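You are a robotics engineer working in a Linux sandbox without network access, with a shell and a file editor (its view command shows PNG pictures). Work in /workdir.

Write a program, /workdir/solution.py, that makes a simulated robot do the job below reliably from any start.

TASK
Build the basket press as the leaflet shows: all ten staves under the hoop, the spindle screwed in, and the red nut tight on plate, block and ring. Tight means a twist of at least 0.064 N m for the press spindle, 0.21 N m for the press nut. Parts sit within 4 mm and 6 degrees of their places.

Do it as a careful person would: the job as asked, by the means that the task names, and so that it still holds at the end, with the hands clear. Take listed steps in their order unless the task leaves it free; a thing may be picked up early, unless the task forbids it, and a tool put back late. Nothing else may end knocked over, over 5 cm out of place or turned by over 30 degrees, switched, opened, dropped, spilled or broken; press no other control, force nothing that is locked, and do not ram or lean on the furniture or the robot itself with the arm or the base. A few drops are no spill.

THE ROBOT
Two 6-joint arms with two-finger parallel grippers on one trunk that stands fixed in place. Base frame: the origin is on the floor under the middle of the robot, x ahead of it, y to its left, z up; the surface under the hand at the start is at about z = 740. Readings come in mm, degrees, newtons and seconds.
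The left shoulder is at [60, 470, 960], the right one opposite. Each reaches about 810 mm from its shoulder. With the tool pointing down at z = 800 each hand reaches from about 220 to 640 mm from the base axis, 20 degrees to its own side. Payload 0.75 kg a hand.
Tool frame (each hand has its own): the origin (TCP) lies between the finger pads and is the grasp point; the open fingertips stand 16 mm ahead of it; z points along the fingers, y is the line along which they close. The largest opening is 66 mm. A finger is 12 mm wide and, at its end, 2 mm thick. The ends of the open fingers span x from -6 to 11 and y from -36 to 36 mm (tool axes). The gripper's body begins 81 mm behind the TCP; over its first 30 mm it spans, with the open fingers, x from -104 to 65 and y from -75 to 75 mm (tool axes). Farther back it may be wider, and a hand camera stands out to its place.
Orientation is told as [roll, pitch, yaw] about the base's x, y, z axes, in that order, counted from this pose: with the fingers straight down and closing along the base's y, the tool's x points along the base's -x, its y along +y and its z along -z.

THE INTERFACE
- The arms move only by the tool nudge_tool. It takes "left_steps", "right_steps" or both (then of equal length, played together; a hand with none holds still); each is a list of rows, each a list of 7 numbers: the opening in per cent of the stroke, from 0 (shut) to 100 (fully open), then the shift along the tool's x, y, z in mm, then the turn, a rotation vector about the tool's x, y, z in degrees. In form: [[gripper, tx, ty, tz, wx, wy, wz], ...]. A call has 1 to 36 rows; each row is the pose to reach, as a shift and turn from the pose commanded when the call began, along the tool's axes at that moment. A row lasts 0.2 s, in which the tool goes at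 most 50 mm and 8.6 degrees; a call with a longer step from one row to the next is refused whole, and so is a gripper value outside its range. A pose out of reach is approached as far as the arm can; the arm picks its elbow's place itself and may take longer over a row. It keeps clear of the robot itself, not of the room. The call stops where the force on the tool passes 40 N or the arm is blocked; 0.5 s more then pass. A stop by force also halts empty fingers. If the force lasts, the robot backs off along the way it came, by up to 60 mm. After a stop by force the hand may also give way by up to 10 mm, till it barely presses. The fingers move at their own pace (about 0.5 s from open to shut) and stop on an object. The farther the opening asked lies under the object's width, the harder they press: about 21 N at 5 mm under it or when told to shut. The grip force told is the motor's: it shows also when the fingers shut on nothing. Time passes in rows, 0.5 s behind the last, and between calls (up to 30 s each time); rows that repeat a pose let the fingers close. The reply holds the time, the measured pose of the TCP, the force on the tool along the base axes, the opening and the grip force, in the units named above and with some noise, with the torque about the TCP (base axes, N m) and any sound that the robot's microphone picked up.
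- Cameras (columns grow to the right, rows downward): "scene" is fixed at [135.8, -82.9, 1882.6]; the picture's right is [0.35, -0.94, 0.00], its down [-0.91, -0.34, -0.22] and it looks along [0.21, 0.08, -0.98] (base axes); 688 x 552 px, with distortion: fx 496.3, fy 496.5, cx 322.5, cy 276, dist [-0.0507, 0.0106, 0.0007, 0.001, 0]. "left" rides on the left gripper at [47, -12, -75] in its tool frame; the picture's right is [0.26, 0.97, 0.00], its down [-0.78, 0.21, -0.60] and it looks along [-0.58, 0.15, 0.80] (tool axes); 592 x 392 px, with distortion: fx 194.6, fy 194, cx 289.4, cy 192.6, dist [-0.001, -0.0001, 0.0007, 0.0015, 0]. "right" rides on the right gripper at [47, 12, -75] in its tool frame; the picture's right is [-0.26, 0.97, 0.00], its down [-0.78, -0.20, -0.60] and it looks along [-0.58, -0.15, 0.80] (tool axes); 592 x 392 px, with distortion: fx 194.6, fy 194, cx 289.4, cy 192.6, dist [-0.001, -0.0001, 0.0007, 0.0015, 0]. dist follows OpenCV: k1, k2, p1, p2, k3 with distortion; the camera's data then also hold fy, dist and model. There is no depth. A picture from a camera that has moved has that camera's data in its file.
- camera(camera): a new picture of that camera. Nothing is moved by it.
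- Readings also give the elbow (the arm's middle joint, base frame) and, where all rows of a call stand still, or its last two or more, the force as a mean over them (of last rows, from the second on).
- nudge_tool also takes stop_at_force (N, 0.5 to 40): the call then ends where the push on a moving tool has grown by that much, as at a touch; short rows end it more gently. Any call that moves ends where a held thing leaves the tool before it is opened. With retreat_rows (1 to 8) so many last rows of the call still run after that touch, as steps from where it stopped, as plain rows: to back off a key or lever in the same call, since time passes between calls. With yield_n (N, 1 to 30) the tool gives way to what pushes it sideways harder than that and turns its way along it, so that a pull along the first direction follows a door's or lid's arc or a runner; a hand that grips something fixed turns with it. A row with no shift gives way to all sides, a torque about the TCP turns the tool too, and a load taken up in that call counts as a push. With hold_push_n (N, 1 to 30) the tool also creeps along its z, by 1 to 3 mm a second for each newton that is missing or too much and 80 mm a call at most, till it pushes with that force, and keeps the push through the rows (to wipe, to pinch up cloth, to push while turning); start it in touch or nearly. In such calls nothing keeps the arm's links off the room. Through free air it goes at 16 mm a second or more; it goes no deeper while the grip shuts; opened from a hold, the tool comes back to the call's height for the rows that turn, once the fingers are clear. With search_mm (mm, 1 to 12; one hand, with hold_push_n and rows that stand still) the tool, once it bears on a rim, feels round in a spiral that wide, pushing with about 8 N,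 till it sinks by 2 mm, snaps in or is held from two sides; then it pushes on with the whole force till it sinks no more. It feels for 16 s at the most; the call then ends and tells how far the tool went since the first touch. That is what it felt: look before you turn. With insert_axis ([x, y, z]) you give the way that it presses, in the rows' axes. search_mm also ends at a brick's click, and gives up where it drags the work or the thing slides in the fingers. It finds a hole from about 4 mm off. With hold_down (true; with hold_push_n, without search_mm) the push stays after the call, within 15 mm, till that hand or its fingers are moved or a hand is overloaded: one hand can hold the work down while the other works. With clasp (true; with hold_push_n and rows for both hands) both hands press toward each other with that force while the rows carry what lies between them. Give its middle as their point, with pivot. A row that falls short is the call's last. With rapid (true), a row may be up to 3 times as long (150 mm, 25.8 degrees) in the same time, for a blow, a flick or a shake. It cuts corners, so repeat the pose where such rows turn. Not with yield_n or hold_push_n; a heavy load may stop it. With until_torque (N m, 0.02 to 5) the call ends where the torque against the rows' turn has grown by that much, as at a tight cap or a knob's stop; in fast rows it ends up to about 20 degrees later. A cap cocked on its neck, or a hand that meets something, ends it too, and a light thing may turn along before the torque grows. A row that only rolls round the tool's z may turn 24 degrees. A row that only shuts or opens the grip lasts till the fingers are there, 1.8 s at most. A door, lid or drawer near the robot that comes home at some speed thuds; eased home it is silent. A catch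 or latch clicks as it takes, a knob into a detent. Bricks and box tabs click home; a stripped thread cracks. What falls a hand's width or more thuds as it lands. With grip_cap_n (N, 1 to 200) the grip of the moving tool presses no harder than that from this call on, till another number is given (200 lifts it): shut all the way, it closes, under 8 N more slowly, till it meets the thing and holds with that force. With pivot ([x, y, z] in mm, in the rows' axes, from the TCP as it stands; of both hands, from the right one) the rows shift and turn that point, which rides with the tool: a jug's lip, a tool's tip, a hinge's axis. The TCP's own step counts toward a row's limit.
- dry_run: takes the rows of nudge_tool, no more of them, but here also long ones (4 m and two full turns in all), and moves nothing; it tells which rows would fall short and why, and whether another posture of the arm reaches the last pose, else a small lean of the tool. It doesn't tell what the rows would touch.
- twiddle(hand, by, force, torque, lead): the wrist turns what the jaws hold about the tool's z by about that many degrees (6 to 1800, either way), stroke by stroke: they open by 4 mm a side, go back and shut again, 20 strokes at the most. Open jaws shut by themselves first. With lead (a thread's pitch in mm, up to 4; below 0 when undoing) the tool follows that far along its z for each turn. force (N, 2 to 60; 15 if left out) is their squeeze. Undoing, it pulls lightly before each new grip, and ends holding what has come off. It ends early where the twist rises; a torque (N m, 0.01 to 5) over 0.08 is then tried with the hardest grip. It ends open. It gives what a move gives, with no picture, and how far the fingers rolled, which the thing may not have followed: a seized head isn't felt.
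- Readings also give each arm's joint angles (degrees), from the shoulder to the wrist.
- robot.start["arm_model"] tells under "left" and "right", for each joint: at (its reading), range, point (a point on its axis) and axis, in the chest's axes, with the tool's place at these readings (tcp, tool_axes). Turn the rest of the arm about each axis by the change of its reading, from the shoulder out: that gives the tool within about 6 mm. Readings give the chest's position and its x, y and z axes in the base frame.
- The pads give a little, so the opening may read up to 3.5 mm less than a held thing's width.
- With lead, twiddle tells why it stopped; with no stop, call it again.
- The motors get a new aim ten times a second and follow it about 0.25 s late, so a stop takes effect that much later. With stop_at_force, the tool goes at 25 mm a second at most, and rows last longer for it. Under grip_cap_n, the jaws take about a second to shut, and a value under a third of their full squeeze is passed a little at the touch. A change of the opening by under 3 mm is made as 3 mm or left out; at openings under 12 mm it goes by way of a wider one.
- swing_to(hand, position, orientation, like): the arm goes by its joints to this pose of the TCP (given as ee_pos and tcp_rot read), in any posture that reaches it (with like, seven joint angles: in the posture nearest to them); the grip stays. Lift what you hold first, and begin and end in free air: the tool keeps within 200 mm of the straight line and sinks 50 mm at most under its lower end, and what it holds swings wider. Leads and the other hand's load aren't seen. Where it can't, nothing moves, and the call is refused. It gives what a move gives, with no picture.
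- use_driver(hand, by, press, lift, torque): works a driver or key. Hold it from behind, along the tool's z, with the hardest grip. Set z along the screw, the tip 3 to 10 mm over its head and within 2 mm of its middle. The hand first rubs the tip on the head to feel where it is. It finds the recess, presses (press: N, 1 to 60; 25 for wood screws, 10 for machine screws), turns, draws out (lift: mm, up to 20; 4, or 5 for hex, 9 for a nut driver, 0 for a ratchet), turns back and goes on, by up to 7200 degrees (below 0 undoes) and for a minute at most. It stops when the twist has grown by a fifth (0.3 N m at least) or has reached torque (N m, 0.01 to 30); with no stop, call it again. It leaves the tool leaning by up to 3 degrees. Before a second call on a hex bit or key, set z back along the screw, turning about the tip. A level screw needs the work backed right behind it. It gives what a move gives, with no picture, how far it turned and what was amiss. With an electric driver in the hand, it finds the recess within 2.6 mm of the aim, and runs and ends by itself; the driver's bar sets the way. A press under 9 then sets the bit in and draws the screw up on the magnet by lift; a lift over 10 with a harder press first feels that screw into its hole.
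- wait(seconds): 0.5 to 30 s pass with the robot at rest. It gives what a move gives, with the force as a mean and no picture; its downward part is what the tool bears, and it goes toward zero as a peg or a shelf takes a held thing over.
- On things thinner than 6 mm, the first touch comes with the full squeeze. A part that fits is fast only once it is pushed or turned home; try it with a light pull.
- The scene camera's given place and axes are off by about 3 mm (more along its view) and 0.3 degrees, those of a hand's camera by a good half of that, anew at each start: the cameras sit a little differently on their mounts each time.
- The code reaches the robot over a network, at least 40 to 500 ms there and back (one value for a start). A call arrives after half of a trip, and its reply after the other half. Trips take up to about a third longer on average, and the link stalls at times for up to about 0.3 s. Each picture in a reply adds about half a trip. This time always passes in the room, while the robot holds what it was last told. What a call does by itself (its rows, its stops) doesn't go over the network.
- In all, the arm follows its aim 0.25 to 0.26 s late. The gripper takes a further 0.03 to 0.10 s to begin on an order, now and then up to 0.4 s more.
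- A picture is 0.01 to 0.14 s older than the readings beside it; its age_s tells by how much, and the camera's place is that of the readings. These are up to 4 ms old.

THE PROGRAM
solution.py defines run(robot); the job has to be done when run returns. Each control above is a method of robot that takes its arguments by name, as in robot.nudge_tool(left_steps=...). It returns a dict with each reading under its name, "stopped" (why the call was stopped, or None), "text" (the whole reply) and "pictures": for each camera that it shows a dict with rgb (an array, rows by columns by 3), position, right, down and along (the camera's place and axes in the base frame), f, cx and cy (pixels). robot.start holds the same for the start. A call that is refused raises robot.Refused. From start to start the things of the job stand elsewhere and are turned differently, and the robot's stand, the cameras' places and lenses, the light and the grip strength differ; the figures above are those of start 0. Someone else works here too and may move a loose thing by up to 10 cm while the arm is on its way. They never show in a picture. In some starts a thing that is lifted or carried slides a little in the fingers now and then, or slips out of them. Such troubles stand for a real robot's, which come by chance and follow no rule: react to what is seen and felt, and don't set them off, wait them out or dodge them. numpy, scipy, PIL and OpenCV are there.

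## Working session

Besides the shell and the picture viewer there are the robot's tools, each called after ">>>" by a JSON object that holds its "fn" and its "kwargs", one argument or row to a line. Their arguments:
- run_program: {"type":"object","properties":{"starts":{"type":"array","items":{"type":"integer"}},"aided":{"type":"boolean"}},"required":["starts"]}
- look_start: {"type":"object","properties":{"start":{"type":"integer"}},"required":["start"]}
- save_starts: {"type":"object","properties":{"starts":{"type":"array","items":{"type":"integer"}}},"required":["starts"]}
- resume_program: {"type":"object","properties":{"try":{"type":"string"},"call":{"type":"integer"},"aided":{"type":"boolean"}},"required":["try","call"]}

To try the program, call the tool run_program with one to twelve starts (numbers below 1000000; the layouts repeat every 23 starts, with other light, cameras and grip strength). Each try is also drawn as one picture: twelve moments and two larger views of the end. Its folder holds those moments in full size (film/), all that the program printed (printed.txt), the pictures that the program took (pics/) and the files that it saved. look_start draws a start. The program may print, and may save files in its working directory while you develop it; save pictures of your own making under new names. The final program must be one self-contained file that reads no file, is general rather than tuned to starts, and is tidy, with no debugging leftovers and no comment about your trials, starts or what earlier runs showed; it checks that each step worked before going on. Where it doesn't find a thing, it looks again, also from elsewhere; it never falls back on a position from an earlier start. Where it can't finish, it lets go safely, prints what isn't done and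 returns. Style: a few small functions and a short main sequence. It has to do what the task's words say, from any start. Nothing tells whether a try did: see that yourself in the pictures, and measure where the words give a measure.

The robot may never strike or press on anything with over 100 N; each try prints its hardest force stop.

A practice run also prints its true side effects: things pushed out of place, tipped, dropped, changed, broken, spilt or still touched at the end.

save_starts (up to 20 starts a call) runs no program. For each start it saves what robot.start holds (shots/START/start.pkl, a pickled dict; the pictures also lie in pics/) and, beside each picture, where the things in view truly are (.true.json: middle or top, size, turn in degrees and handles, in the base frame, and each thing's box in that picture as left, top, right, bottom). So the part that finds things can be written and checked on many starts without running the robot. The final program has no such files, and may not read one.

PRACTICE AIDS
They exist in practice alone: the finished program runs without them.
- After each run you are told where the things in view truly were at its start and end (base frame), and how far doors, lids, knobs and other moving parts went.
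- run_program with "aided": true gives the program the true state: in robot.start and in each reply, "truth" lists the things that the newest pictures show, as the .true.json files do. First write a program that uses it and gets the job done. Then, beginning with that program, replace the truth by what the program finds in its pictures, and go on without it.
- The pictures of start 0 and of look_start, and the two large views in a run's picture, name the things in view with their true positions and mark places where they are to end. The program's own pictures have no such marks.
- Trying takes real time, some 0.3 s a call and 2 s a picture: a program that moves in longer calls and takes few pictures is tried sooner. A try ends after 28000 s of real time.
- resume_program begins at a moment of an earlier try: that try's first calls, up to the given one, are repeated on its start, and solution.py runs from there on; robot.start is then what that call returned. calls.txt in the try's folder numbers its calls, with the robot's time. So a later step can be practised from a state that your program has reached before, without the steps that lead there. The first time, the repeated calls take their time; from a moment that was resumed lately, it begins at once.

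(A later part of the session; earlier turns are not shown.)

View /workdir/view/a.png

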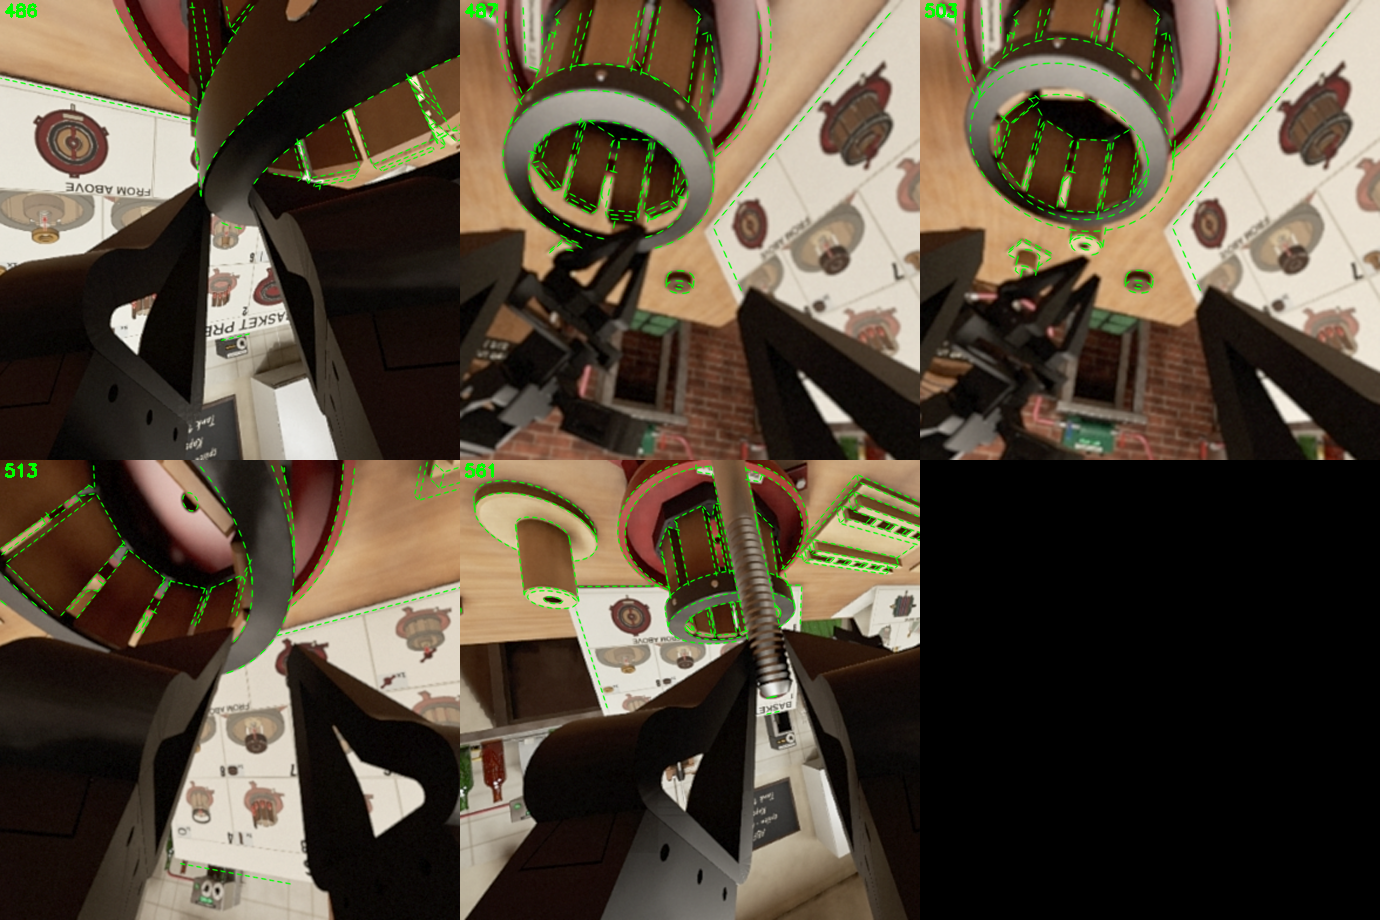

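```bash
cd /workdir && wc -l src/* && cat src/a_geometry.py src/b_models.py src/d_robot.py
```

```text
   224 src/a_geometry.py
    85 src/b_models.py
   377 src/c_vision.py
   184 src/d_robot.py
   273 src/e_plan.py
    56 src/e_travel.py
   102 src/f_fallen.py
   161 src/f_survey.py
   243 src/g_handle.py
   107 src/g_install.py
    92 src/g_recover.py
    62 src/g_shove.py
   156 src/h_screw.py
   102 src/i_main.py
  2224 total
"""Builds the basket press: ten staves, hoop, spindle, plate, block, ring and nut.

Every part has a small solid model. A Kalman filter fits the models' edges to the
pictures and so learns both where things are and how each arm errs. A planner picks
hand, grip and path against the same models. Units: mm, radians, newtons.
"""
from collections import defaultdict, namedtuple
from contextlib import suppress
from functools import lru_cache
from itertools import islice, pairwise, product

import cv2
import numpy as np
from numpy import cos, pi, radians, sin
from numpy.linalg import norm
from scipy.fft import fft2, ifft2
from scipy.ndimage import gaussian_filter
from scipy.optimize import least_squares
from scipy.spatial import ConvexHull
from scipy.spatial.transform import Rotation

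# ---------------------------------------------------------------- poses and kinematics

UP = np.array([0, 0, 1.])
DOWNWARD = np.diag([-1., 1, -1])
SHOULDER = {'left': np.array([60., 470, 960]), 'right': np.array([60., -470, 960])}
JOINT_SIGN = {'left': np.array([-1., 1, 1, -1, 1, -1]), 'right': np.ones(6)}
JOINT_AXIS = [2, 1, 1, 2, 1, 2]
JOINT_OFFSET = [(0, 0, 0), (0, 0, 0), (59.55, 0, 300), (0, 0, 200), (0, 0, 100), (0, 0, 105)]
JOINT_LOW, JOINT_HIGH = radians([-120, -80, 26, -150, 10, -162]), radians([120, 67, 160, 150, 120, 162])
HAND_LENGTH = 199.75


def rot(axis, angle):
    c, s = cos(angle), sin(angle)
    return np.array([[[1, 0, 0], [0, c, -s], [0, s, c]], [[c, 0, s], [0, 1, 0], [-s, 0, c]],
                     [[c, -s, 0], [s, c, 0], [0, 0, 1]]][axis], float)


def pose(R=None, p=(0, 0, 0)):
    T = np.eye(4)
    T[:3, 3] = p
    if R is not None:
        T[:3, :3] = R
    return T


def flat(x, y, z, yaw=0.):
    return pose(rot(2, yaw), (x, y, z))


def twist(x):
    return pose(cv2.Rodrigues(np.array(x[3:], float))[0], x[:3])


def inv(T):
    return pose(T[:3, :3].T, -T[:3, :3].T @ T[:3, 3])


def tf(T, points):
    return np.asarray(points) @ T[:3, :3].T + T[:3, 3]


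def shifted(T, by):
    return pose(T[:3, :3], T[:3, 3] + by)


def rotvec(R):
    return Rotation.from_matrix(R).as_rotvec()


def unit(v):
    return v / norm(v)


def heading(v):
    return np.arctan2(v[1], v[0])


def blend(A, B, s):
    turn = twist(np.r_[0, 0, 0, s * rotvec(A[:3, :3].T @ B[:3, :3])])
    return shifted(A @ turn, s * (B[:3, 3] - A[:3, 3]))


def leaning(azimuth, tilt, roll=0.):
    """Tool axes for fingers that lean by tilt from straight down toward azimuth."""
    return rot(2, azimuth) @ rot(1, -tilt) @ DOWNWARD @ rot(2, roll)


def frames(side, q):
    """The six joint frames and, last, the tool frame."""
    out = [pose(p=SHOULDER[side])]
    for axis, offset, angle in zip(JOINT_AXIS, JOINT_OFFSET, q):
        out.append(out[-1] @ pose(rot(axis, angle), offset))
    return out[1:] + [out[-1] @ pose(p=(0, 0, HAND_LENGTH - 105))]


def fk(side, q):
    return frames(side, q)[-1]


def jacobian(side, q, point=None):
    chain = frames(side, q)
    point = chain[-1][:3, 3] if point is None else point
    axes = np.array([f[:3, a] for f, a in zip(chain, JOINT_AXIS)])
    return np.c_[np.cross(axes, point - np.array([f[:3, 3] for f in chain[:6]])), axes].T


def ik(side, T):
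    """Joint angles for a tool pose, with elbow up and wrist bent forward; None if out of reach."""
    wrist = T[:3, 3] - HAND_LENGTH * T[:3, 2] - SHOULDER[side]
    upper, kink = norm(JOINT_OFFSET[2]), np.arctan2(JOINT_OFFSET[2][0], 300)
    c = (wrist @ wrist - upper ** 2 - 300 ** 2) / (600 * upper)
    if abs(c) > 1:
        return None
    bend = np.arccos(c)
    lift = np.arctan2(norm(wrist[:2]), wrist[2]) - np.arctan2(300 * sin(bend), upper + 300 * c) - kink
    M = (rot(2, heading(wrist)) @ rot(1, lift + bend + kink)).T @ T[:3, :3]
    return np.array([heading(wrist), lift, bend + kink, heading(M[:, 2]), np.arccos(np.clip(M[2, 2], -1, 1)),
                     np.arctan2(M[2, 1], -M[2, 0])])


def gravity_load(side, q):
    """The torque of the arm's weight on each joint, in units of hand weight times metres."""
    chain = frames(side, q)
    load = np.zeros(6)
    for joints, centre, mass in ((2, chain[2][:3, 3], .87), (4, chain[4][:3, 3], 1.73), (6, tf(chain[5], (-21, 0, 0)), 1)):
        for j in range(joints):
            lever, axis = centre - chain[j][:3, 3], chain[j][:3, JOINT_AXIS[j]]
            load[j] += mass * (lever[0] * axis[1] - lever[1] * axis[0]) / 1000
    return load


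# ---------------------------------------------------------------- solids

def line_points(a, b, spacing):
    return np.linspace(a, b, int(norm(np.subtract(b, a)) / spacing) + 2)


def circle_points(radius, z, n):
    a = np.linspace(0, 2 * pi, n + 1)
    return np.c_[radius * cos(a), radius * sin(a), np.full(n + 1, z)]


class Hull:
    """A convex solid. Its edges are polylines that may show in a picture."""

    def __init__(self, corners, edges=()):
        hull = ConvexHull(corners)
        self.planes, self.lines = np.unique(hull.equations.round(5), axis=0), list(edges)
        ends = [hull.points[np.intersect1d(hull.simplices[i], hull.simplices[j])]
                for i, around in enumerate(hull.neighbors) for j in around
                if i < j and hull.equations[i, :3] @ hull.equations[j, :3] < .9999]
        self.cloud = np.vstack([line_points(a, b, 5) for a, b in ends])

    def distance(self, points):
        return (points @ self.planes[:, :3].T + self.planes[:, 3]).max(1)

    def hides(self, eye, points, pad):
        rate = (points - eye) @ self.planes[:, :3].T + 1e-9
        t = (pad - self.planes[:, :3] @ eye - self.planes[:, 3]) / rate
        return np.where(rate < 0, t, 0).max(1).clip(0) < np.where(rate > 0, t, 1).min(1).clip(None, 1)

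    def edges(self, eye):
        return self.lines


def box(xs, ys, zs, bevel=None, T=np.eye(4)):
    """A box; with a bevel given, its edges are looked for in pictures, that far inside."""
    edges = []
    if bevel is not None:
        inner = tf(T, list(product(*[(a + bevel, b - bevel) for a, b in (xs, ys, zs)])))
        edges = [inner[[i, i + step]] for step in (1, 2, 4) for i in range(8) if not i & step]
    return Hull(tf(T, list(product(xs, ys, zs))), edges)


class Tube:
    """A cylinder along the z of T, with a bore. Rims are its circles (radius, z) that show."""

    def __init__(self, radius, bottom, top, bore=0., rims=None, sides=True, T=np.eye(4)):
        self.radius, self.bottom, self.top, self.bore, self.sides = radius, bottom, top, bore, sides
        self.T, self.back = T, inv(T)
        radii = [radius, bore] if bore else [radius]
        self.rims = list(product(radii, (bottom, top))) if rims is None else rims
        levels = np.linspace(bottom, top, int((top - bottom) / 12) + 2)
        self.cloud = tf(T, np.vstack([circle_points(r, z, int(r) + 6) for r in radii for z in levels]))

    def distance(self, points):
        x, y, z = tf(self.back, points).T
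        r = np.hypot(x, y)
        return np.max([r - self.radius, (self.bore or -1e3) - r, z - self.top, self.bottom - z], axis=0)

    def hides(self, eye, points, pad):
        eye = tf(self.back, eye)
        d = tf(self.back, points) - eye + 1e-9
        a, b = (d[:, :2] ** 2).sum(1), d[:, :2] @ eye[:2]
        root = np.sqrt((b * b - a * (eye[:2] @ eye[:2] - (self.radius + pad) ** 2)).clip(0))
        low, high = np.sort([(z - eye[2]) / d[:, 2] for z in (self.bottom - pad, self.top + pad)], axis=0)
        t0, t1 = np.maximum(low, (-b - root) / a).clip(0), np.minimum(high, (-b + root) / a).clip(None, 1)
        widest = np.maximum(*[norm(eye[:2] + t[:, None] * d[:, :2], axis=1) for t in (t0, t1)])
        return (t0 < t1) & (widest > self.bore - pad)

    def edges(self, eye):
        eye = tf(self.back, eye)
        lines = [circle_points(r, z, 72) for r, z in self.rims]
        if self.sides and norm(eye[:2]) > self.radius:
            spread = np.arccos(self.radius / norm(eye[:2]))
            for a in heading(eye) + np.array([spread, -spread]):
                lines.append([(self.radius * cos(a), self.radius * sin(a), z) for z in (self.bottom, self.top)])
        return [tf(self.T, line) for line in lines]


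class Body:
    """Solids that move as one."""

    def __init__(self, *solids):
        self.solids = solids
        self.cloud = np.vstack([s.cloud for s in solids])
        self.low, self.high = self.cloud.min(0), self.cloud.max(0)
        self.middle, self.radius = (self.low + self.high) / 2, norm(self.high - self.low) / 2

    def distance(self, points, limit):
        points = points[((points > self.low - limit) & (points < self.high + limit)).all(1)]
        return min(limit, *(s.distance(points).min() for s in self.solids)) if len(points) else limit
# ---------------------------------------------------------------- the parts (origin: middle of the foot)

TABLE = 740.
FLOOR, COLLAR = 42., 60.          # heights above the table of the base's floor and of its pocket mouths
POCKET_RADIUS = 56.6
POCKETS = [flat(0, 0, 0, radians(a)) @ flat(POCKET_RADIUS, 0, FLOOR, pi / 2) for a in range(0, 360, 36)]
SLOTS = [flat(x, y, 10) for y in (-40, 40) for x in (-84, -42, 0, 42, 84)]


def outline(xs, ys, z, T=np.eye(4)):
    corners = tf(T, [(xs[0], ys[0], z), (xs[1], ys[0], z), (xs[1], ys[1], z), (xs[0], ys[1], z)])
    return [corners[[i - 1, i]] for i in range(4)]


def base_body():
    marks = outline((-85.5, -72.1), (-27.9, 27.9), FLOOR)
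    for pocket in POCKETS:
        marks += outline((-15.07, 15.07), (-6.45, 6.45), COLLAR - FLOOR, pocket)
    return Body(Tube(92, 0, FLOOR, rims=[(5, FLOOR)], sides=False),
                Tube(100, 30, 58.5, 94.2, rims=[(100, 58.5), (94.2, 58.5)], sides=False),
                Tube(69, FLOOR, COLLAR, 47.5, rims=[], sides=False),
                Hull(list(product((-118, -90), (-5, 5), (33, 51))), marks),
                *[box((85, 110), (-13, 13), (0, 10), T=flat(0, 0, 0, radians(a))) for a in (0, 120, 240)])


def rack_body():
    dividers = [[(x + d, y - 5.8, 28), (x + d, y + 5.8, 28)] for x, d, y in product((-63, -21, 21, 63), (-6, 6), (-40, 40))]
    return Body(Hull(list(product((-112, 112), (-65, 65), (0, 9))), dividers), box((-112, 112), (-65, 65), (0, 10), 0),
                *[box((-107.5, 107.5), (y - 4.1, y + 4.1), (10, 28), 0) for y in (-50, -30, 30, 50)])


def stave_body():
    loops = [outline((-14 + d, 14 - d), (-5 + d, 5 - d), z) for d, z in ((2.3, 0), (.15, 2.8), (.15, 97.2), (2.3, 100))]
    uprights = [np.array([low[0], high[0]]) for low, high in zip(loops[1], loops[2])]
    return Body(Hull(np.vstack(sum(loops, [])), sum(loops, uprights)))


def nut_body():
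    across = pose(rot(1, pi / 2), (0, 0, 17.5))
    wings = [Tube(5, a, b, rims=[], T=across) for a, b in ((-40, -15), (15, 40))]
    balls = [Tube(7.3, a, b, rims=[], sides=False, T=across) for a, b in ((-53, -39), (39, 53))]
    return Body(Tube(15, 0, 26, 7, rims=[(14.7, .3), (15, 24.5), (13.6, 26), (7, 26)]), *wings, *balls)


def leaflet_body(left=208):
    face = np.array([(0, left, 0), (0, -208, 0), (145, -208, 265), (145, left, 265)])
    return Body(Hull(np.r_[face, face * (0, 1, 0) + (200, 0, 0)], [face[[i - 1, i]] for i in range(4)]))


BODIES = {
    'base': base_body(),
    'leaflet': leaflet_body(),
    'rack': rack_body(),
    'stave': stave_body(),
    'hoop': Body(Tube(68.2, 0, 19, 64.5, rims=[(68.1, 0), (68.1, 19)]), Tube(68.2, 15, 19, 52.4, rims=[(52.4, 19)], sides=False)),
    'holder': Body(box((-31.5, 31.5), (-31.5, 31.5), (0, 6), 0), Tube(19.5, 6, 40, 8.5, rims=[(19.5, 6), (19.5, 40), (8.5, 40)])),
    'spindle': Body(Tube(4, 0, 9, rims=[(4, 0)]), Tube(6.85, 9, 72, rims=[(6.85, 9)]), Tube(6.6, 72, 142, rims=[]),
                    Tube(5, 142, 146, rims=[(4.5, 146)], sides=False)),
    'plate': Body(Tube(46, 0, 12, 7.5, rims=[(46, 0), (46, 12)]), Tube(20.8, 12, 88, 7.5, rims=[(20.8, 12), (20.8, 86), (18.8, 88), (7.3, 88)])),
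    'block': Body(Tube(26, 0, 22, 7.6, rims=[(25.6, .3), (25.4, 21.6), (8.3, 21.6)])),
    'ring': Body(Tube(18, 0, 10, 7.8, rims=[(17.8, .2), (17.6, 9.8), (9.8, 10), (7.8, 1)])),
    'nut': nut_body(),
}

# ---------------------------------------------------------------- the robot's shape

PAD, TIP = (-4, 10), 16           # the ends of the fingers along the tool's x and z
FINGER = np.array([*product(PAD, (0, 2.5), [TIP + .5]), (21, 2, -38), (21, 19, -38), *product((-23, 24), (2, 26), [-57])])
PALM = Body(box((-28, 28), (-78, 78), (-102, -69)), box((-109, -25), (-27, 27), (-135, -77)),
            box((25, 69), (-34, 34), (-108, -68)), box((-32, 32), (-40, 40), (-225, -100)))
FOREARM = Body(box((-32, 32), (-36, 36), (-20, 300)))
UPPER_ARM = Body(box((-35, 75), (-45, 45), (0, 330)))
STAND = Body(box((0, 178), (-600, 600), (TABLE, 838))), np.eye(4)


@lru_cache(None)
def fingers(opening):
    knuckle = np.array(list(product((-25, 29), (2, 27), (-70, -48))))
    return Body(*[Hull((part + (0, opening / 2, 0)) * (1, s, 1)) for part in (FINGER, knuckle) for s in (1, -1)])


def arm_bodies(side, q, opening, tool=None):
    chain = frames(side, q)
    tool = chain[-1] if tool is None else tool
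    return [(fingers(round(opening)), tool), (PALM, tool), (FOREARM, chain[2]), (UPPER_ARM, chain[1])]
# ---------------------------------------------------------------- the robot

OPEN, EMPTY = 66., 4.             # the widest opening, and one that holds nothing


class Trouble(Exception):
    """A step did not go as planned."""


def sag(side, q):
    """How far each joint hangs off its command, and the half width of its friction band around that."""
    middle = radians(gravity_load(side, q) * [0, .79, .52, 4.3, 3.3, 8])
    return middle, radians([.16, .27, .38, .18, .3, .18]) + [0, .5 * abs(middle[1]), 0, 0, 0, 0]


class Arm:
    """Commands one arm so that its soft joints come to rest at the readings that are wanted."""

    def __init__(self, cell, side):
        self.cell, self.side, self.held, self.opening = cell, side, None, OPEN
        start = cell.robot.start
        self.link = Linkage(cell.belief, side, np.zeros(6))
        self.read(start)
        self.mount = inv(self.told(start)) @ camera_pose(start['pictures'][side])
        self.camera = Frame(cell.belief)
        self.camera.put(self.mount, (1, 1, 1.5, .12, .12, .12), self.link)
        self.guess_aim()

    @property
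    def q(self):
        return self.link.q

    def told(self, reply):
        turn = Rotation.from_euler('xyz', reply[self.side + '_tcp_rot'], degrees=True)
        return pose(turn.as_matrix() @ DOWNWARD, reply[self.side + '_ee_pos'])

    def read(self, reply):
        """Takes in the readings; the tool's pose sharpens the rounded joint angles."""
        q = radians(np.delete(reply[self.side + '_joint angles'], 2)) * JOINT_SIGN[self.side]
        T, F = self.told(reply), fk(self.side, q)
        weight = np.r_[[1 / 130] * 3, 1, 1, 1]
        A, miss = jacobian(self.side, q) * weight[:, None], np.r_[T[:3, 3] - F[:3, 3], rotvec(T[:3, :3] @ F[:3, :3].T)]
        self.link.note(q + np.linalg.solve(A.T @ A + np.eye(6), A.T @ (miss * weight)))
        self.width, self.force = reply[self.side + '_gripper_width'], np.array(reply[self.side + '_contact_force'])
        self.torque = reply[self.side + '_wrist_torque']

    def guess_aim(self):
        self.aim, self.play = self.q - sag(self.side, self.q)[0], np.zeros(6)

    def send(self, poses):
        """Commands these poses in turn."""
        for i in range(0, len(poses), 36):
            rows = [inv(fk(self.side, self.aim)) @ T for T in poses[i:i + 36]]
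            rows = [[self.opening / OPEN * 100, *T[:3, 3].tolist(), *np.degrees(rotvec(T[:3, :3])).round(5).tolist()]
                    for T in rows]
            reply = self.cell.nudge(self.side, rows)
            self.aim = ik(self.side, poses[i + len(rows) - 1])
            if self.aim is None or reply['stopped'] or 'out of reach' in reply['text']:
                self.guess_aim()
            if self.held and self.width < EMPTY:
                raise Trouble(f'the {self.held.kind} slipped from the fingers')
            if reply['stopped']:
                raise Trouble(reply['stopped'])

    def grip(self, opening):
        self.opening = min(opening, OPEN)
        self.send([fk(self.side, self.aim)] * 3)

    def shift(self, by):
        """Shifts the command alone, to take back a push."""
        if norm(by) > 2:
            self.send([shifted(fk(self.side, self.aim), by)])

    def follow(self, path):
        """Passes these joint readings, each joint led by its friction in the way that it moves."""
        before, play, poses = self.q, self.play, [fk(self.side, self.aim)]
        for last, q in zip([before, *path], path):
            middle, band = sag(self.side, q)
            play = np.clip(play + 10 * (q - last), -band, band)
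            A, B = poses[-1], fk(self.side, q - middle + play)
            n = int(max(norm(B[:3, 3] - A[:3, 3]) / 45, norm(rotvec(A[:3, :3].T @ B[:3, :3])) / .14)) + 1
            poses += [blend(A, B, (i + 1) / n) for i in range(n)]
        self.send(poses[1:])
        self.play = np.where(abs(self.q - before) > .008, play, np.clip(self.aim + middle - self.q, -band, band))

    def trace(self, poses):
        """Takes the tool through these true poses."""
        path = [self.link.nearest(T) for T in poses]
        if any(q is None for q in path):
            raise Trouble(f'a place is out of the {self.side} arm\'s reach')
        self.follow(path)

    def line(self, T, step=10):
        A = self.link.pose()
        n = int(max(norm(T[:3, 3] - A[:3, 3]) / step, norm(rotvec(A[:3, :3].T @ T[:3, :3])) / .06)) + 1
        self.trace([blend(A, T, (i + 1) / n) for i in range(n)])

    def slide(self, point, shift):
        """Moves a point that rides with the hand by a small shift, without turning the command."""
        before, aim, play, rng = self.q, self.aim, self.play, np.random.default_rng(0)
        effect = jacobian(self.side, before, point)[:3]
        cause, band = np.linalg.inv(jacobian(self.side, aim))[:, :3], sag(self.side, before)[1]
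        poses, gone = [fk(self.side, aim)], np.zeros(3)
        for move in np.linspace(gone, shift, int(norm(shift) / 3) + 3)[1:]:
            best = want = move - gone
            for spread in (6, 3, 1.5, .7, .3, .1):
                shifts = np.r_[[best, 0 * best], best + rng.normal(size=(300, 3)) * spread]
                led = shifts @ cause.T + play
                result = (led - np.clip(led, -band, band)) @ effect.T
                i = ((((result - want) * [1, 1, .4]) ** 2).sum(1) + .002 * ((shifts - want) ** 2).sum(1)).argmin()
                best = shifts[i]
            gone, play = gone + result[i], np.clip(led[i], -band, band)
            poses.append(shifted(poses[-1], best))
        self.send(poses[1:])
        moved, led = self.q - before, self.aim - aim
        self.play = np.where((abs(moved) > .0015) & (moved * led > 0), np.sign(moved) * band,
                             np.clip(self.play + led - moved, -band, band))

    def settle(self, point, goal, tolerance=.5):
        """Brings a point, given in the tool's frame, to the goal, going by the readings."""
        for _ in range(3):
            at = tf(self.link.pose(), point)
            if norm((goal - at) * [1, 1, .4]) > tolerance:
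                self.slide(at, goal - at)


class Cell:
    """The robot, the things on its table, and what is known about them."""

    def __init__(self, robot):
        self.robot, self.belief, self.things, self.fitted, self.fences = robot, Belief(), [], [], []
        self.arms = [Arm(self, side) for side in SHOULDER]
        self.overhead = Frame(self.belief)
        self.overhead.put(camera_pose(robot.start['pictures']['scene']), (2.5, 2.5, 5, .25, .25, .25))
        self.work, self.failed_grips, self.rng = None, [], np.random.default_rng(0)
        for kind in ('base', 'leaflet', 'rack', 'hoop', 'plate', 'nut', 'holder', 'block', 'ring'):
            self.add(kind)
        for slot in SLOTS:
            self.add('stave', self.the('rack'), slot, 18)
        self.add('spindle', self.the('holder'), flat(0, 0, 6), 34)

    def other(self, arm):
        return self.arms[arm is self.arms[0]]

    def add(self, kind, parent=None, local=NOWHERE, depth=0.):
        """A new thing: far away until it is found, or in its place in a parent."""
        thing = Thing(self.belief, kind)
        thing.put(local, np.multiply(IN_SEAT[kind], .5), parent)
        thing.depth = depth
        self.things.append(thing)

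    def every(self, kind):
        return [thing for thing in self.things if thing.kind == kind]

    def the(self, kind):
        return self.every(kind)[0]

    def kit(self, thing):
        return [thing] + [t for t in self.things if t.parent is thing]

    def standing(self):
        return [t for t in self.things if not isinstance(t.parent, Linkage)]

    def landmarks(self):
        return [t for t in self.standing() if t.kind != 'leaflet']

    def nudge(self, side, rows):
        try:
            reply = self.robot.nudge_tool(**{side + '_steps': rows})
        except self.robot.Refused as refusal:
            raise Trouble(f'a move was refused: {refusal}') from refusal
        for arm in self.arms:
            arm.read(reply)
        return reply

    def view(self, arm=None, picture=None):
        """A new picture from that arm's camera, or from the scene camera."""
        if picture is None:
            name = arm.side if arm else 'scene'
            picture = self.robot.camera(camera=name)['pictures'][name]
            q = ik(arm.side, camera_pose(picture) @ inv(arm.mount)) if arm else None
            if q is not None and abs(q - arm.q).max() < .1:
                arm.link.note(q)
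        return View(picture, arm.camera if arm else self.overhead, self.things, {a.link: (a.q, a.width) for a in self.arms})
```

```bash
cd /workdir && cat src/e_plan.py src/e_travel.py
```

```text
# ---------------------------------------------------------------- free space

ROOMY = 18.                       # the least gap kept while swinging
REST = {side: ik(side, pose(leaning(0, 0), (270, y, 1090))) for side, y in (('left', 400), ('right', -400))}


def joint_path(stops):
    """Even steps through these joint readings, none of which takes the hand much over 30 mm."""
    reached = np.cumsum([0, *norm(np.diff(stops, axis=0) * [650, 650, 500, 260, 300, 230], axis=1) + 1e-6])
    at = np.linspace(0, reached[-1], int(reached[-1] / 30) + 2)[1:]
    return np.array([np.interp(at, reached, angles) for angles in np.transpose(stops)]).T


class Space:
    """What one arm has to keep clear of: things, fences, and the other arm as it stands or in the postures given."""

    def __init__(self, cell, arm, postures=None, without=(), loaded=True):
        self.arm, other = arm, cell.other(arm)
        solids = [(t.body, t.pose(), 0) for t in cell.things if t is not arm.held and t not in without]
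        solids += [(b, T, 0) for b, T in [STAND, *cell.fences]]
        for q in [other.q] if postures is None else postures:
            solids += [(b, T, 12) for b, T in arm_bodies(other.side, q, other.opening, other.link.pose(q))]
        self.solids = [(b, inv(T), tf(T, b.cloud), pad) for b, T, pad in solids]
        self.centres = np.array([tf(T, b.middle) for b, T, _ in solids])
        self.radii = np.array([b.radius + pad for b, _, pad in solids])
        self.load = [(arm.held.body, arm.held.local())] if arm.held and loaded else []

    def gap(self, q, opening, gap=ROOMY):
        """The least gap at these joint readings, up to the one given."""
        tool = self.arm.link.pose(q)
        for body, T in arm_bodies(self.arm.side, q, opening, tool) + [(b, tool @ T) for b, T in self.load]:
            cloud, back = tf(T, body.cloud), inv(T)
            gap = min(gap, cloud[:, 2].min() - TABLE)
            for i in np.flatnonzero(norm(self.centres - tf(T, body.middle), axis=1) < self.radii + body.radius + gap):
                other, to_other, points, pad = self.solids[i]
                gap = min(other.distance(tf(to_other, cloud), gap + pad), body.distance(tf(back, points), gap + pad)) - pad
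        return gap

    def way_out(self, T, opening, shortest=36):
        """The straight shift that takes the hand from T into the open with most room to spare, or None."""
        q = self.arm.link.solve(T)
        if q is None:
            return None
        floor, home = min(self.gap(q, opening) - .7, 4), heading(SHOULDER[self.arm.side] - T[:3, 3])
        ways = [UP, -T[:3, 2]] + [rot(2, home + radians(a)) @ rot(1, radians(t)) @ UP
                                  for t, a in product((25, 55, 80), (0, 50, -50, 100, -100, 180))]
        best, least = None, np.inf
        for k, way in enumerate(ways):
            cost = 60. * (k > 1)
            for length in (6, 12, 24, 36, 50, 65, 80, 100, 120, 145):
                q = self.arm.link.solve(shifted(T, length * way))
                gap = -np.inf if q is None else self.gap(q, opening)
                cost += (ROOMY - gap) ** 2 + 10
                if gap < floor or cost > least:
                    break
                total = cost + 20 * (ROOMY - gap) ** 2
                if gap > 9 and length >= shortest and total < least:
                    best, least = length * way, total
        return best

    def crowding(self, path, floor, limit):
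        """What a path costs for its length and for gaps that don't grow from floor at its ends up to 40 mm."""
        cost = len(path) / 4
        for i, q in enumerate(path):
            need = min(floor + 4 * min(i, len(path) - 1 - i), 40)
            gap = self.gap(q, self.arm.width, need)
            cost += (need - gap) ** 2 / max(gap, 1)
            if gap < min(floor, 4) or cost > limit:
                return np.inf
        return cost

    def righted(self, q):
        """The readings with the wrist turned so that the load hangs upright, as far as the wrist allows."""
        T = self.arm.link.pose(q) @ pose(p=(0, 0, -HAND_LENGTH))
        axis = np.cross((T @ self.load[0][1])[:3, 2], UP)
        for share in (1, .7, .4):
            R = Rotation.from_rotvec(share * axis).as_matrix() @ T[:3, :3]
            level = self.arm.link.solve(pose(R, T[:3, 3] + HAND_LENGTH * R[:, 2]))
            if level is not None and abs(level - q).max() < 1.2:
                return level
        return q

    def route(self, a, b):
        """Joint readings that lead through free air from a to b, or None. An upright load is kept so."""
        upright = self.load and all((self.arm.link.pose(q) @ self.load[0][1])[2, 2] > .95 for q in (a, b))
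        floor = min(self.gap(q, self.arm.width) for q in (a, b)) - 1.5
        raised, rest = np.array([0, -1., 0, 0, 0, 0]), REST[self.arm.side]
        best, least = None, np.inf
        for via, (i, j) in product(([], [rest]), sorted(product((0, .15, .35), repeat=2), key=sum)):
            path = joint_path([a, a + i * raised, *via, b + j * raised, b])
            if upright:
                path = joint_path([a, *map(self.righted, path[2:-2:3]), b])
            cost = self.crowding(path, floor, least)
            best, least = (path, cost) if cost < least else (best, least)
            if least < len(path) / 4 + 2:
                break
        return best


# ---------------------------------------------------------------- grips

Grip = namedtuple('Grip', 'tool width spread cost')


def pinch(azimuth, tilt, low, level, y=0.):
    """Tool pose whose finger ends reach down to low and lie squarely on the part's axis at the height level."""
    slope, rise, R = np.tan(abs(tilt)) + 1e-6, level - low, leaning(azimuth, tilt)
    behind, ahead = min(rise * slope, 14), np.clip(min(rise / slope, 14 / cos(tilt) - rise * slope), 0, 14)
    forward = np.copysign(1, tilt) * np.array([cos(azimuth), sin(azimuth), 0])
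    return pose(R, (0, y, low) - forward * (ahead - behind) / 2 - R @ (PAD[int(tilt >= 0)], 0, TIP))


def family(width, spread, low, level, cost=0., azimuth=0, y=0., tilts=range(-60, 81, 10)):
    """Grips that differ in tilt; a positive tilt keeps the camera under the fingers, where it sees the part."""
    return [Grip(pinch(radians(azimuth), radians(t), low, level, y), width, spread, cost + ((t - 20) / 25) ** 2 + 2 * (t < 0))
            for t in tilts]


def lying(width, spread, thickness, places, roll=0):
    """Grips from above on a long part that lies on its side, at these places along it."""
    low = max(thickness - 20, 3)
    return [Grip(flat(0, 0, z, radians(roll)) @ pose(rot(1, -pi / 2), (thickness / 2, 0, 0))
                 @ pinch(azimuth, radians(lean) * -cos(azimuth), low, (low + thickness) / 2), width, spread,
                 k + azimuth + ((lean - 20) / 15) ** 2)
            for (k, z), azimuth, lean in product(enumerate(places), (0, pi), range(0, 51, 10))]


GRIPS = {
    'stave': [g for low, level, cost in ((78, 89, 0), (86, 93, 1), (90, 95, 3))
              for g in family(10, 20, low, level, cost) + family(28, 36, low, level, cost + 1, 90)]
    + [g for azimuth in (72, 108) for g in family(29.5, 38, 82, 90, 20, azimuth, tilts=range(40, 81, 10))],
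    'hoop': [g for y in (60.3, -60.3) for g in family(16, 26, 3, 15, y=y)],
    'spindle': family(13.4, 30, 118, 132, tilts=range(0, 81, 10)),
    'plate': family(41.6, 56, 62, 75) + family(41.6, 56, 73, 81, 1),
    'block': family(52, OPEN, 5, 13),
    'ring': family(36, 50, 3, 7),
    'nut': [g for a in range(-40, 41, 20) for g in family(30, 44, 5, 14, (a / 40) ** 2, a, tilts=range(-20, 71, 10))],
}
PASSING_GRIPS = family(13.4, 30, 58, 68, -6, tilts=(70, 80))      # these leave the spindle's top to the other hand
FALLEN_GRIPS = {'stave': lying(10, 24, 28, (88, 72, 55)) + [g for s in (42, 35) for g in lying(28, s, 10, (88, 72, 55), 90)],
                'spindle': lying(13.4, 30, 13.4, (128, 100, 63))}


def evenly(count):
    """Angles round the circle, each at no cost."""
    return {2 * pi * i / count: 0 for i in range(count)}


def symmetries(kind):
    """The turns after which a part looks as before."""
    turns = [flat(0, 0, 0, angle) for angle in evenly(2 if kind in ('stave', 'nut') else 24)]
    return turns + [T @ pose(rot(0, pi), (0, 0, 100)) for T in turns if kind == 'stave']


# ---------------------------------------------------------------- choosing hand and grip

class Seat(namedtuple('Seat', 'parent local angles mouth drops sweep', defaults=[0])):
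    """A place for a part, at local on parent or on the table, that takes it at any of the angles (at their cost).

    The part meets it from the height mouth on, may be let go at one of the heights drops,
    and is given a first clockwise sweep if it is to be screwed.
    """

    def pose(self, height=0., angle=0.):
        return (self.parent.pose() if self.parent else np.eye(4)) @ self.local @ flat(0, 0, height, angle)

    def height(self, thing):
        return (inv(self.pose()) @ thing.pose())[2, 3]

    def under(self, thing):
        """Whether the thing is down on this seat."""
        return norm((inv(self.pose()) @ thing.pose())[:3, 3] * (.6, .6, 1)) < 4.5 and thing.upright()


End = namedtuple('End', 'cost choice poses')
Plan = namedtuple('Plan', 'cost arm grip take give')
CLEAR_RAY = rot(1, radians(-13)) @ UP      # where a hand camera looks past its fingers
HOVER = 14.                       # how high over the mouth a part arrives


def strain(q):
    """How awkward a posture is: elbow or wrist nearly straight, a joint near its stop, or the forearm twisted."""
    if q is None or (q < JOINT_LOW).any() or (q > JOINT_HIGH).any():
        return np.inf
    near = np.maximum(radians(20) - np.minimum(q - JOINT_LOW, JOINT_HIGH - q), 0)
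    return (near ** 3).sum() / radians(8) ** 3 + (q[3] / radians(70)) ** 2


def cramp(gap):
    return np.inf if gap < 1.2 else (max(0, 7 - gap) / 2) ** 2


def takes(things, grip):
    for thing in things:
        T = thing.pose()
        for turn in symmetries(thing.kind):
            tool = T @ turn @ grip.tool
            if tool[2, 2] < .1:
                yield End(0, (thing, turn @ grip.tool), [tool, shifted(tool, (thing.depth + 8) * UP)])


def gives(seat, grip):
    T = seat.pose()
    for (angle, cost), drop in product(seat.angles.items(), seat.drops):
        swept = [(drop, angle - share * seat.sweep) for share in (.25, .5, .75, 1) if seat.sweep]
        poses = [T @ flat(0, 0, *stage) @ grip.tool for stage in [(drop, angle), (seat.mouth + HOVER, angle), *swept]]
        yield End(cost + (drop - seat.drops[0]) / 5, (angle, drop), poses)


def rated(arm, ends):
    """The ends within reach, with their strain added, the easiest first."""
    bias = inv(arm.link.pose(REST[arm.side])) @ fk(arm.side, REST[arm.side])
    ends = [e._replace(cost=e.cost + max(strain(ik(arm.side, T @ bias)) for T in e.poses)) for e in ends]
    return sorted((e for e in ends if e.cost < np.inf), key=lambda e: e.cost)


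def roomiest(space, grip, ends, limit):
    """Of rated ends the best once the gaps count too; its cost is infinite if none stays under limit."""
    best = End(np.inf, None, [])
    for end in ends:
        if end.cost >= min(limit, best.cost):
            break
        postures = [space.arm.link.solve(T) for T in end.poses]
        if all(q is not None for q in postures):
            cost = end.cost + cramp(min(space.gap(q, grip.spread) for q in postures))
            if cost < min(limit, best.cost) and space.way_out(end.poses[0], grip.spread) is not None:
                best = end._replace(cost=cost)
    return best


def choose(cell, things, seat, grips, arms):
    """The best plan to take one of the things and put it on the seat. Either may be left out."""
    free, options = [End(0, None, [])], []
    for arm, grip in product(arms, grips):
        giving = rated(arm, gives(seat, grip)) if seat else free
        taking = giving and (rated(arm, takes(things, grip)) if things else free)
        if taking:
            options.append(Plan(grip.cost + taking[0].cost + giving[0].cost, arm, grip, taking, giving))
    best, spaces = Plan(60., None, None, None, None), {}
    for arm in arms:
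        other = cell.other(arm)
        parked = [REST[other.side]]
        spaces[arm] = Space(cell, arm, None if other.held else parked), Space(cell, arm, parked, things)
    for bound, arm, grip, taking, giving in sorted(options, key=lambda plan: plan.cost):
        if bound >= best.cost:
            break
        room = best.cost - grip.cost
        give = roomiest(spaces[arm][1], grip, giving, room - taking[0].cost) if seat else free[0]
        take = roomiest(spaces[arm][0], grip, taking, room - give.cost) if things else free[0]
        if take.cost + give.cost < room:
            best = Plan(grip.cost + take.cost + give.cost, arm, grip, take, give)
    return best


def viewpoints(space, target, distances, rolls=(0,)):
    """Easy postures in the open from which the arm's camera looks at the target."""
    arm = space.arm
    for turn, tilt, distance, roll in product(range(-45, 46, 15), (15, 35, 55, 70), distances, rolls):
        R = leaning(heading(target - SHOULDER[arm.side]) + radians(turn), radians(tilt), radians(roll))
        q = arm.link.solve(pose(R, target - R @ (distance * CLEAR_RAY + arm.mount[:3, 3])))
        if strain(q) < 6 and space.gap(q, OPEN, 30) > 29:
            yield q


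def vantage(cell, arm, things, postures=None):
    """The posture in which the arm's camera sees most edges of the things, or None."""
    view = cell.view(arm, cell.robot.start['pictures'][arm.side])

    def seen(q):
        view.stances[arm.link] = q, OPEN
        return sum(np.sqrt(len(view.visible(thing, view.eye(), view.occluders())[0])) for thing in things)

    return max(viewpoints(Space(cell, arm, postures), things[0].middle(), (200, 260, 340, 450)), key=seen, default=None)
# ---------------------------------------------------------------- moving through free air

def leave(cell, arm):
    """Draws the hand out into the open, unless it is there."""
    space, T = Space(cell, arm), arm.link.pose()
    if space.gap(arm.q, arm.width) < ROOMY - 5:
        out = space.way_out(T, arm.width)
        say('  leave', arm.side, out)  #dbg
        if out is None:
            arm.slide(T[:3, 3], 45 * UP)
        else:
            arm.line(shifted(T, out), 15)


def travel(cell, arm, q):
    if abs(q - arm.q).max() > .04:
        leave(cell, arm)
        path = Space(cell, arm).route(arm.q, q)
        if path is None:
            raise Trouble(f'no free way for the {arm.side} arm')
        arm.follow(path)


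def park(cell, arm):
    travel(cell, arm, REST[arm.side])
    if not arm.held and arm.opening < OPEN:
        arm.grip(OPEN)


def approach(cell, arm, T, shortest):
    """Swings the hand to where a straight move leads to T. Returns the direction back from there."""
    out = Space(cell, arm).way_out(T, arm.width, shortest)
    say('  approach', arm.side, out)  #dbg
    if out is None:
        raise Trouble(f'no room for the {arm.side} hand')
    travel(cell, arm, arm.link.solve(shifted(T, out)))
    return unit(out)


def post(cell, arm, things, postures=None):
    """Sends a free hand to where it can watch the things, clear of the other arm's postures. Returns it in a list."""
    q = None if arm.held else vantage(cell, arm, things, postures)
    if q is None or Space(cell, arm).route(arm.q, q) is None:
        return []
    travel(cell, arm, q)
    return [arm]


def inspect(cell, things):
    """A close picture of the things, in a list, from the nearest free hand that can get one."""
    for arm in cell.arms:
        park(cell, arm)
    for arm in sorted(cell.arms, key=lambda arm: norm(things[0].pose()[:3, 3] - SHOULDER[arm.side])):
        if post(cell, arm, things):
            return [cell.view(arm)]
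    return []
```

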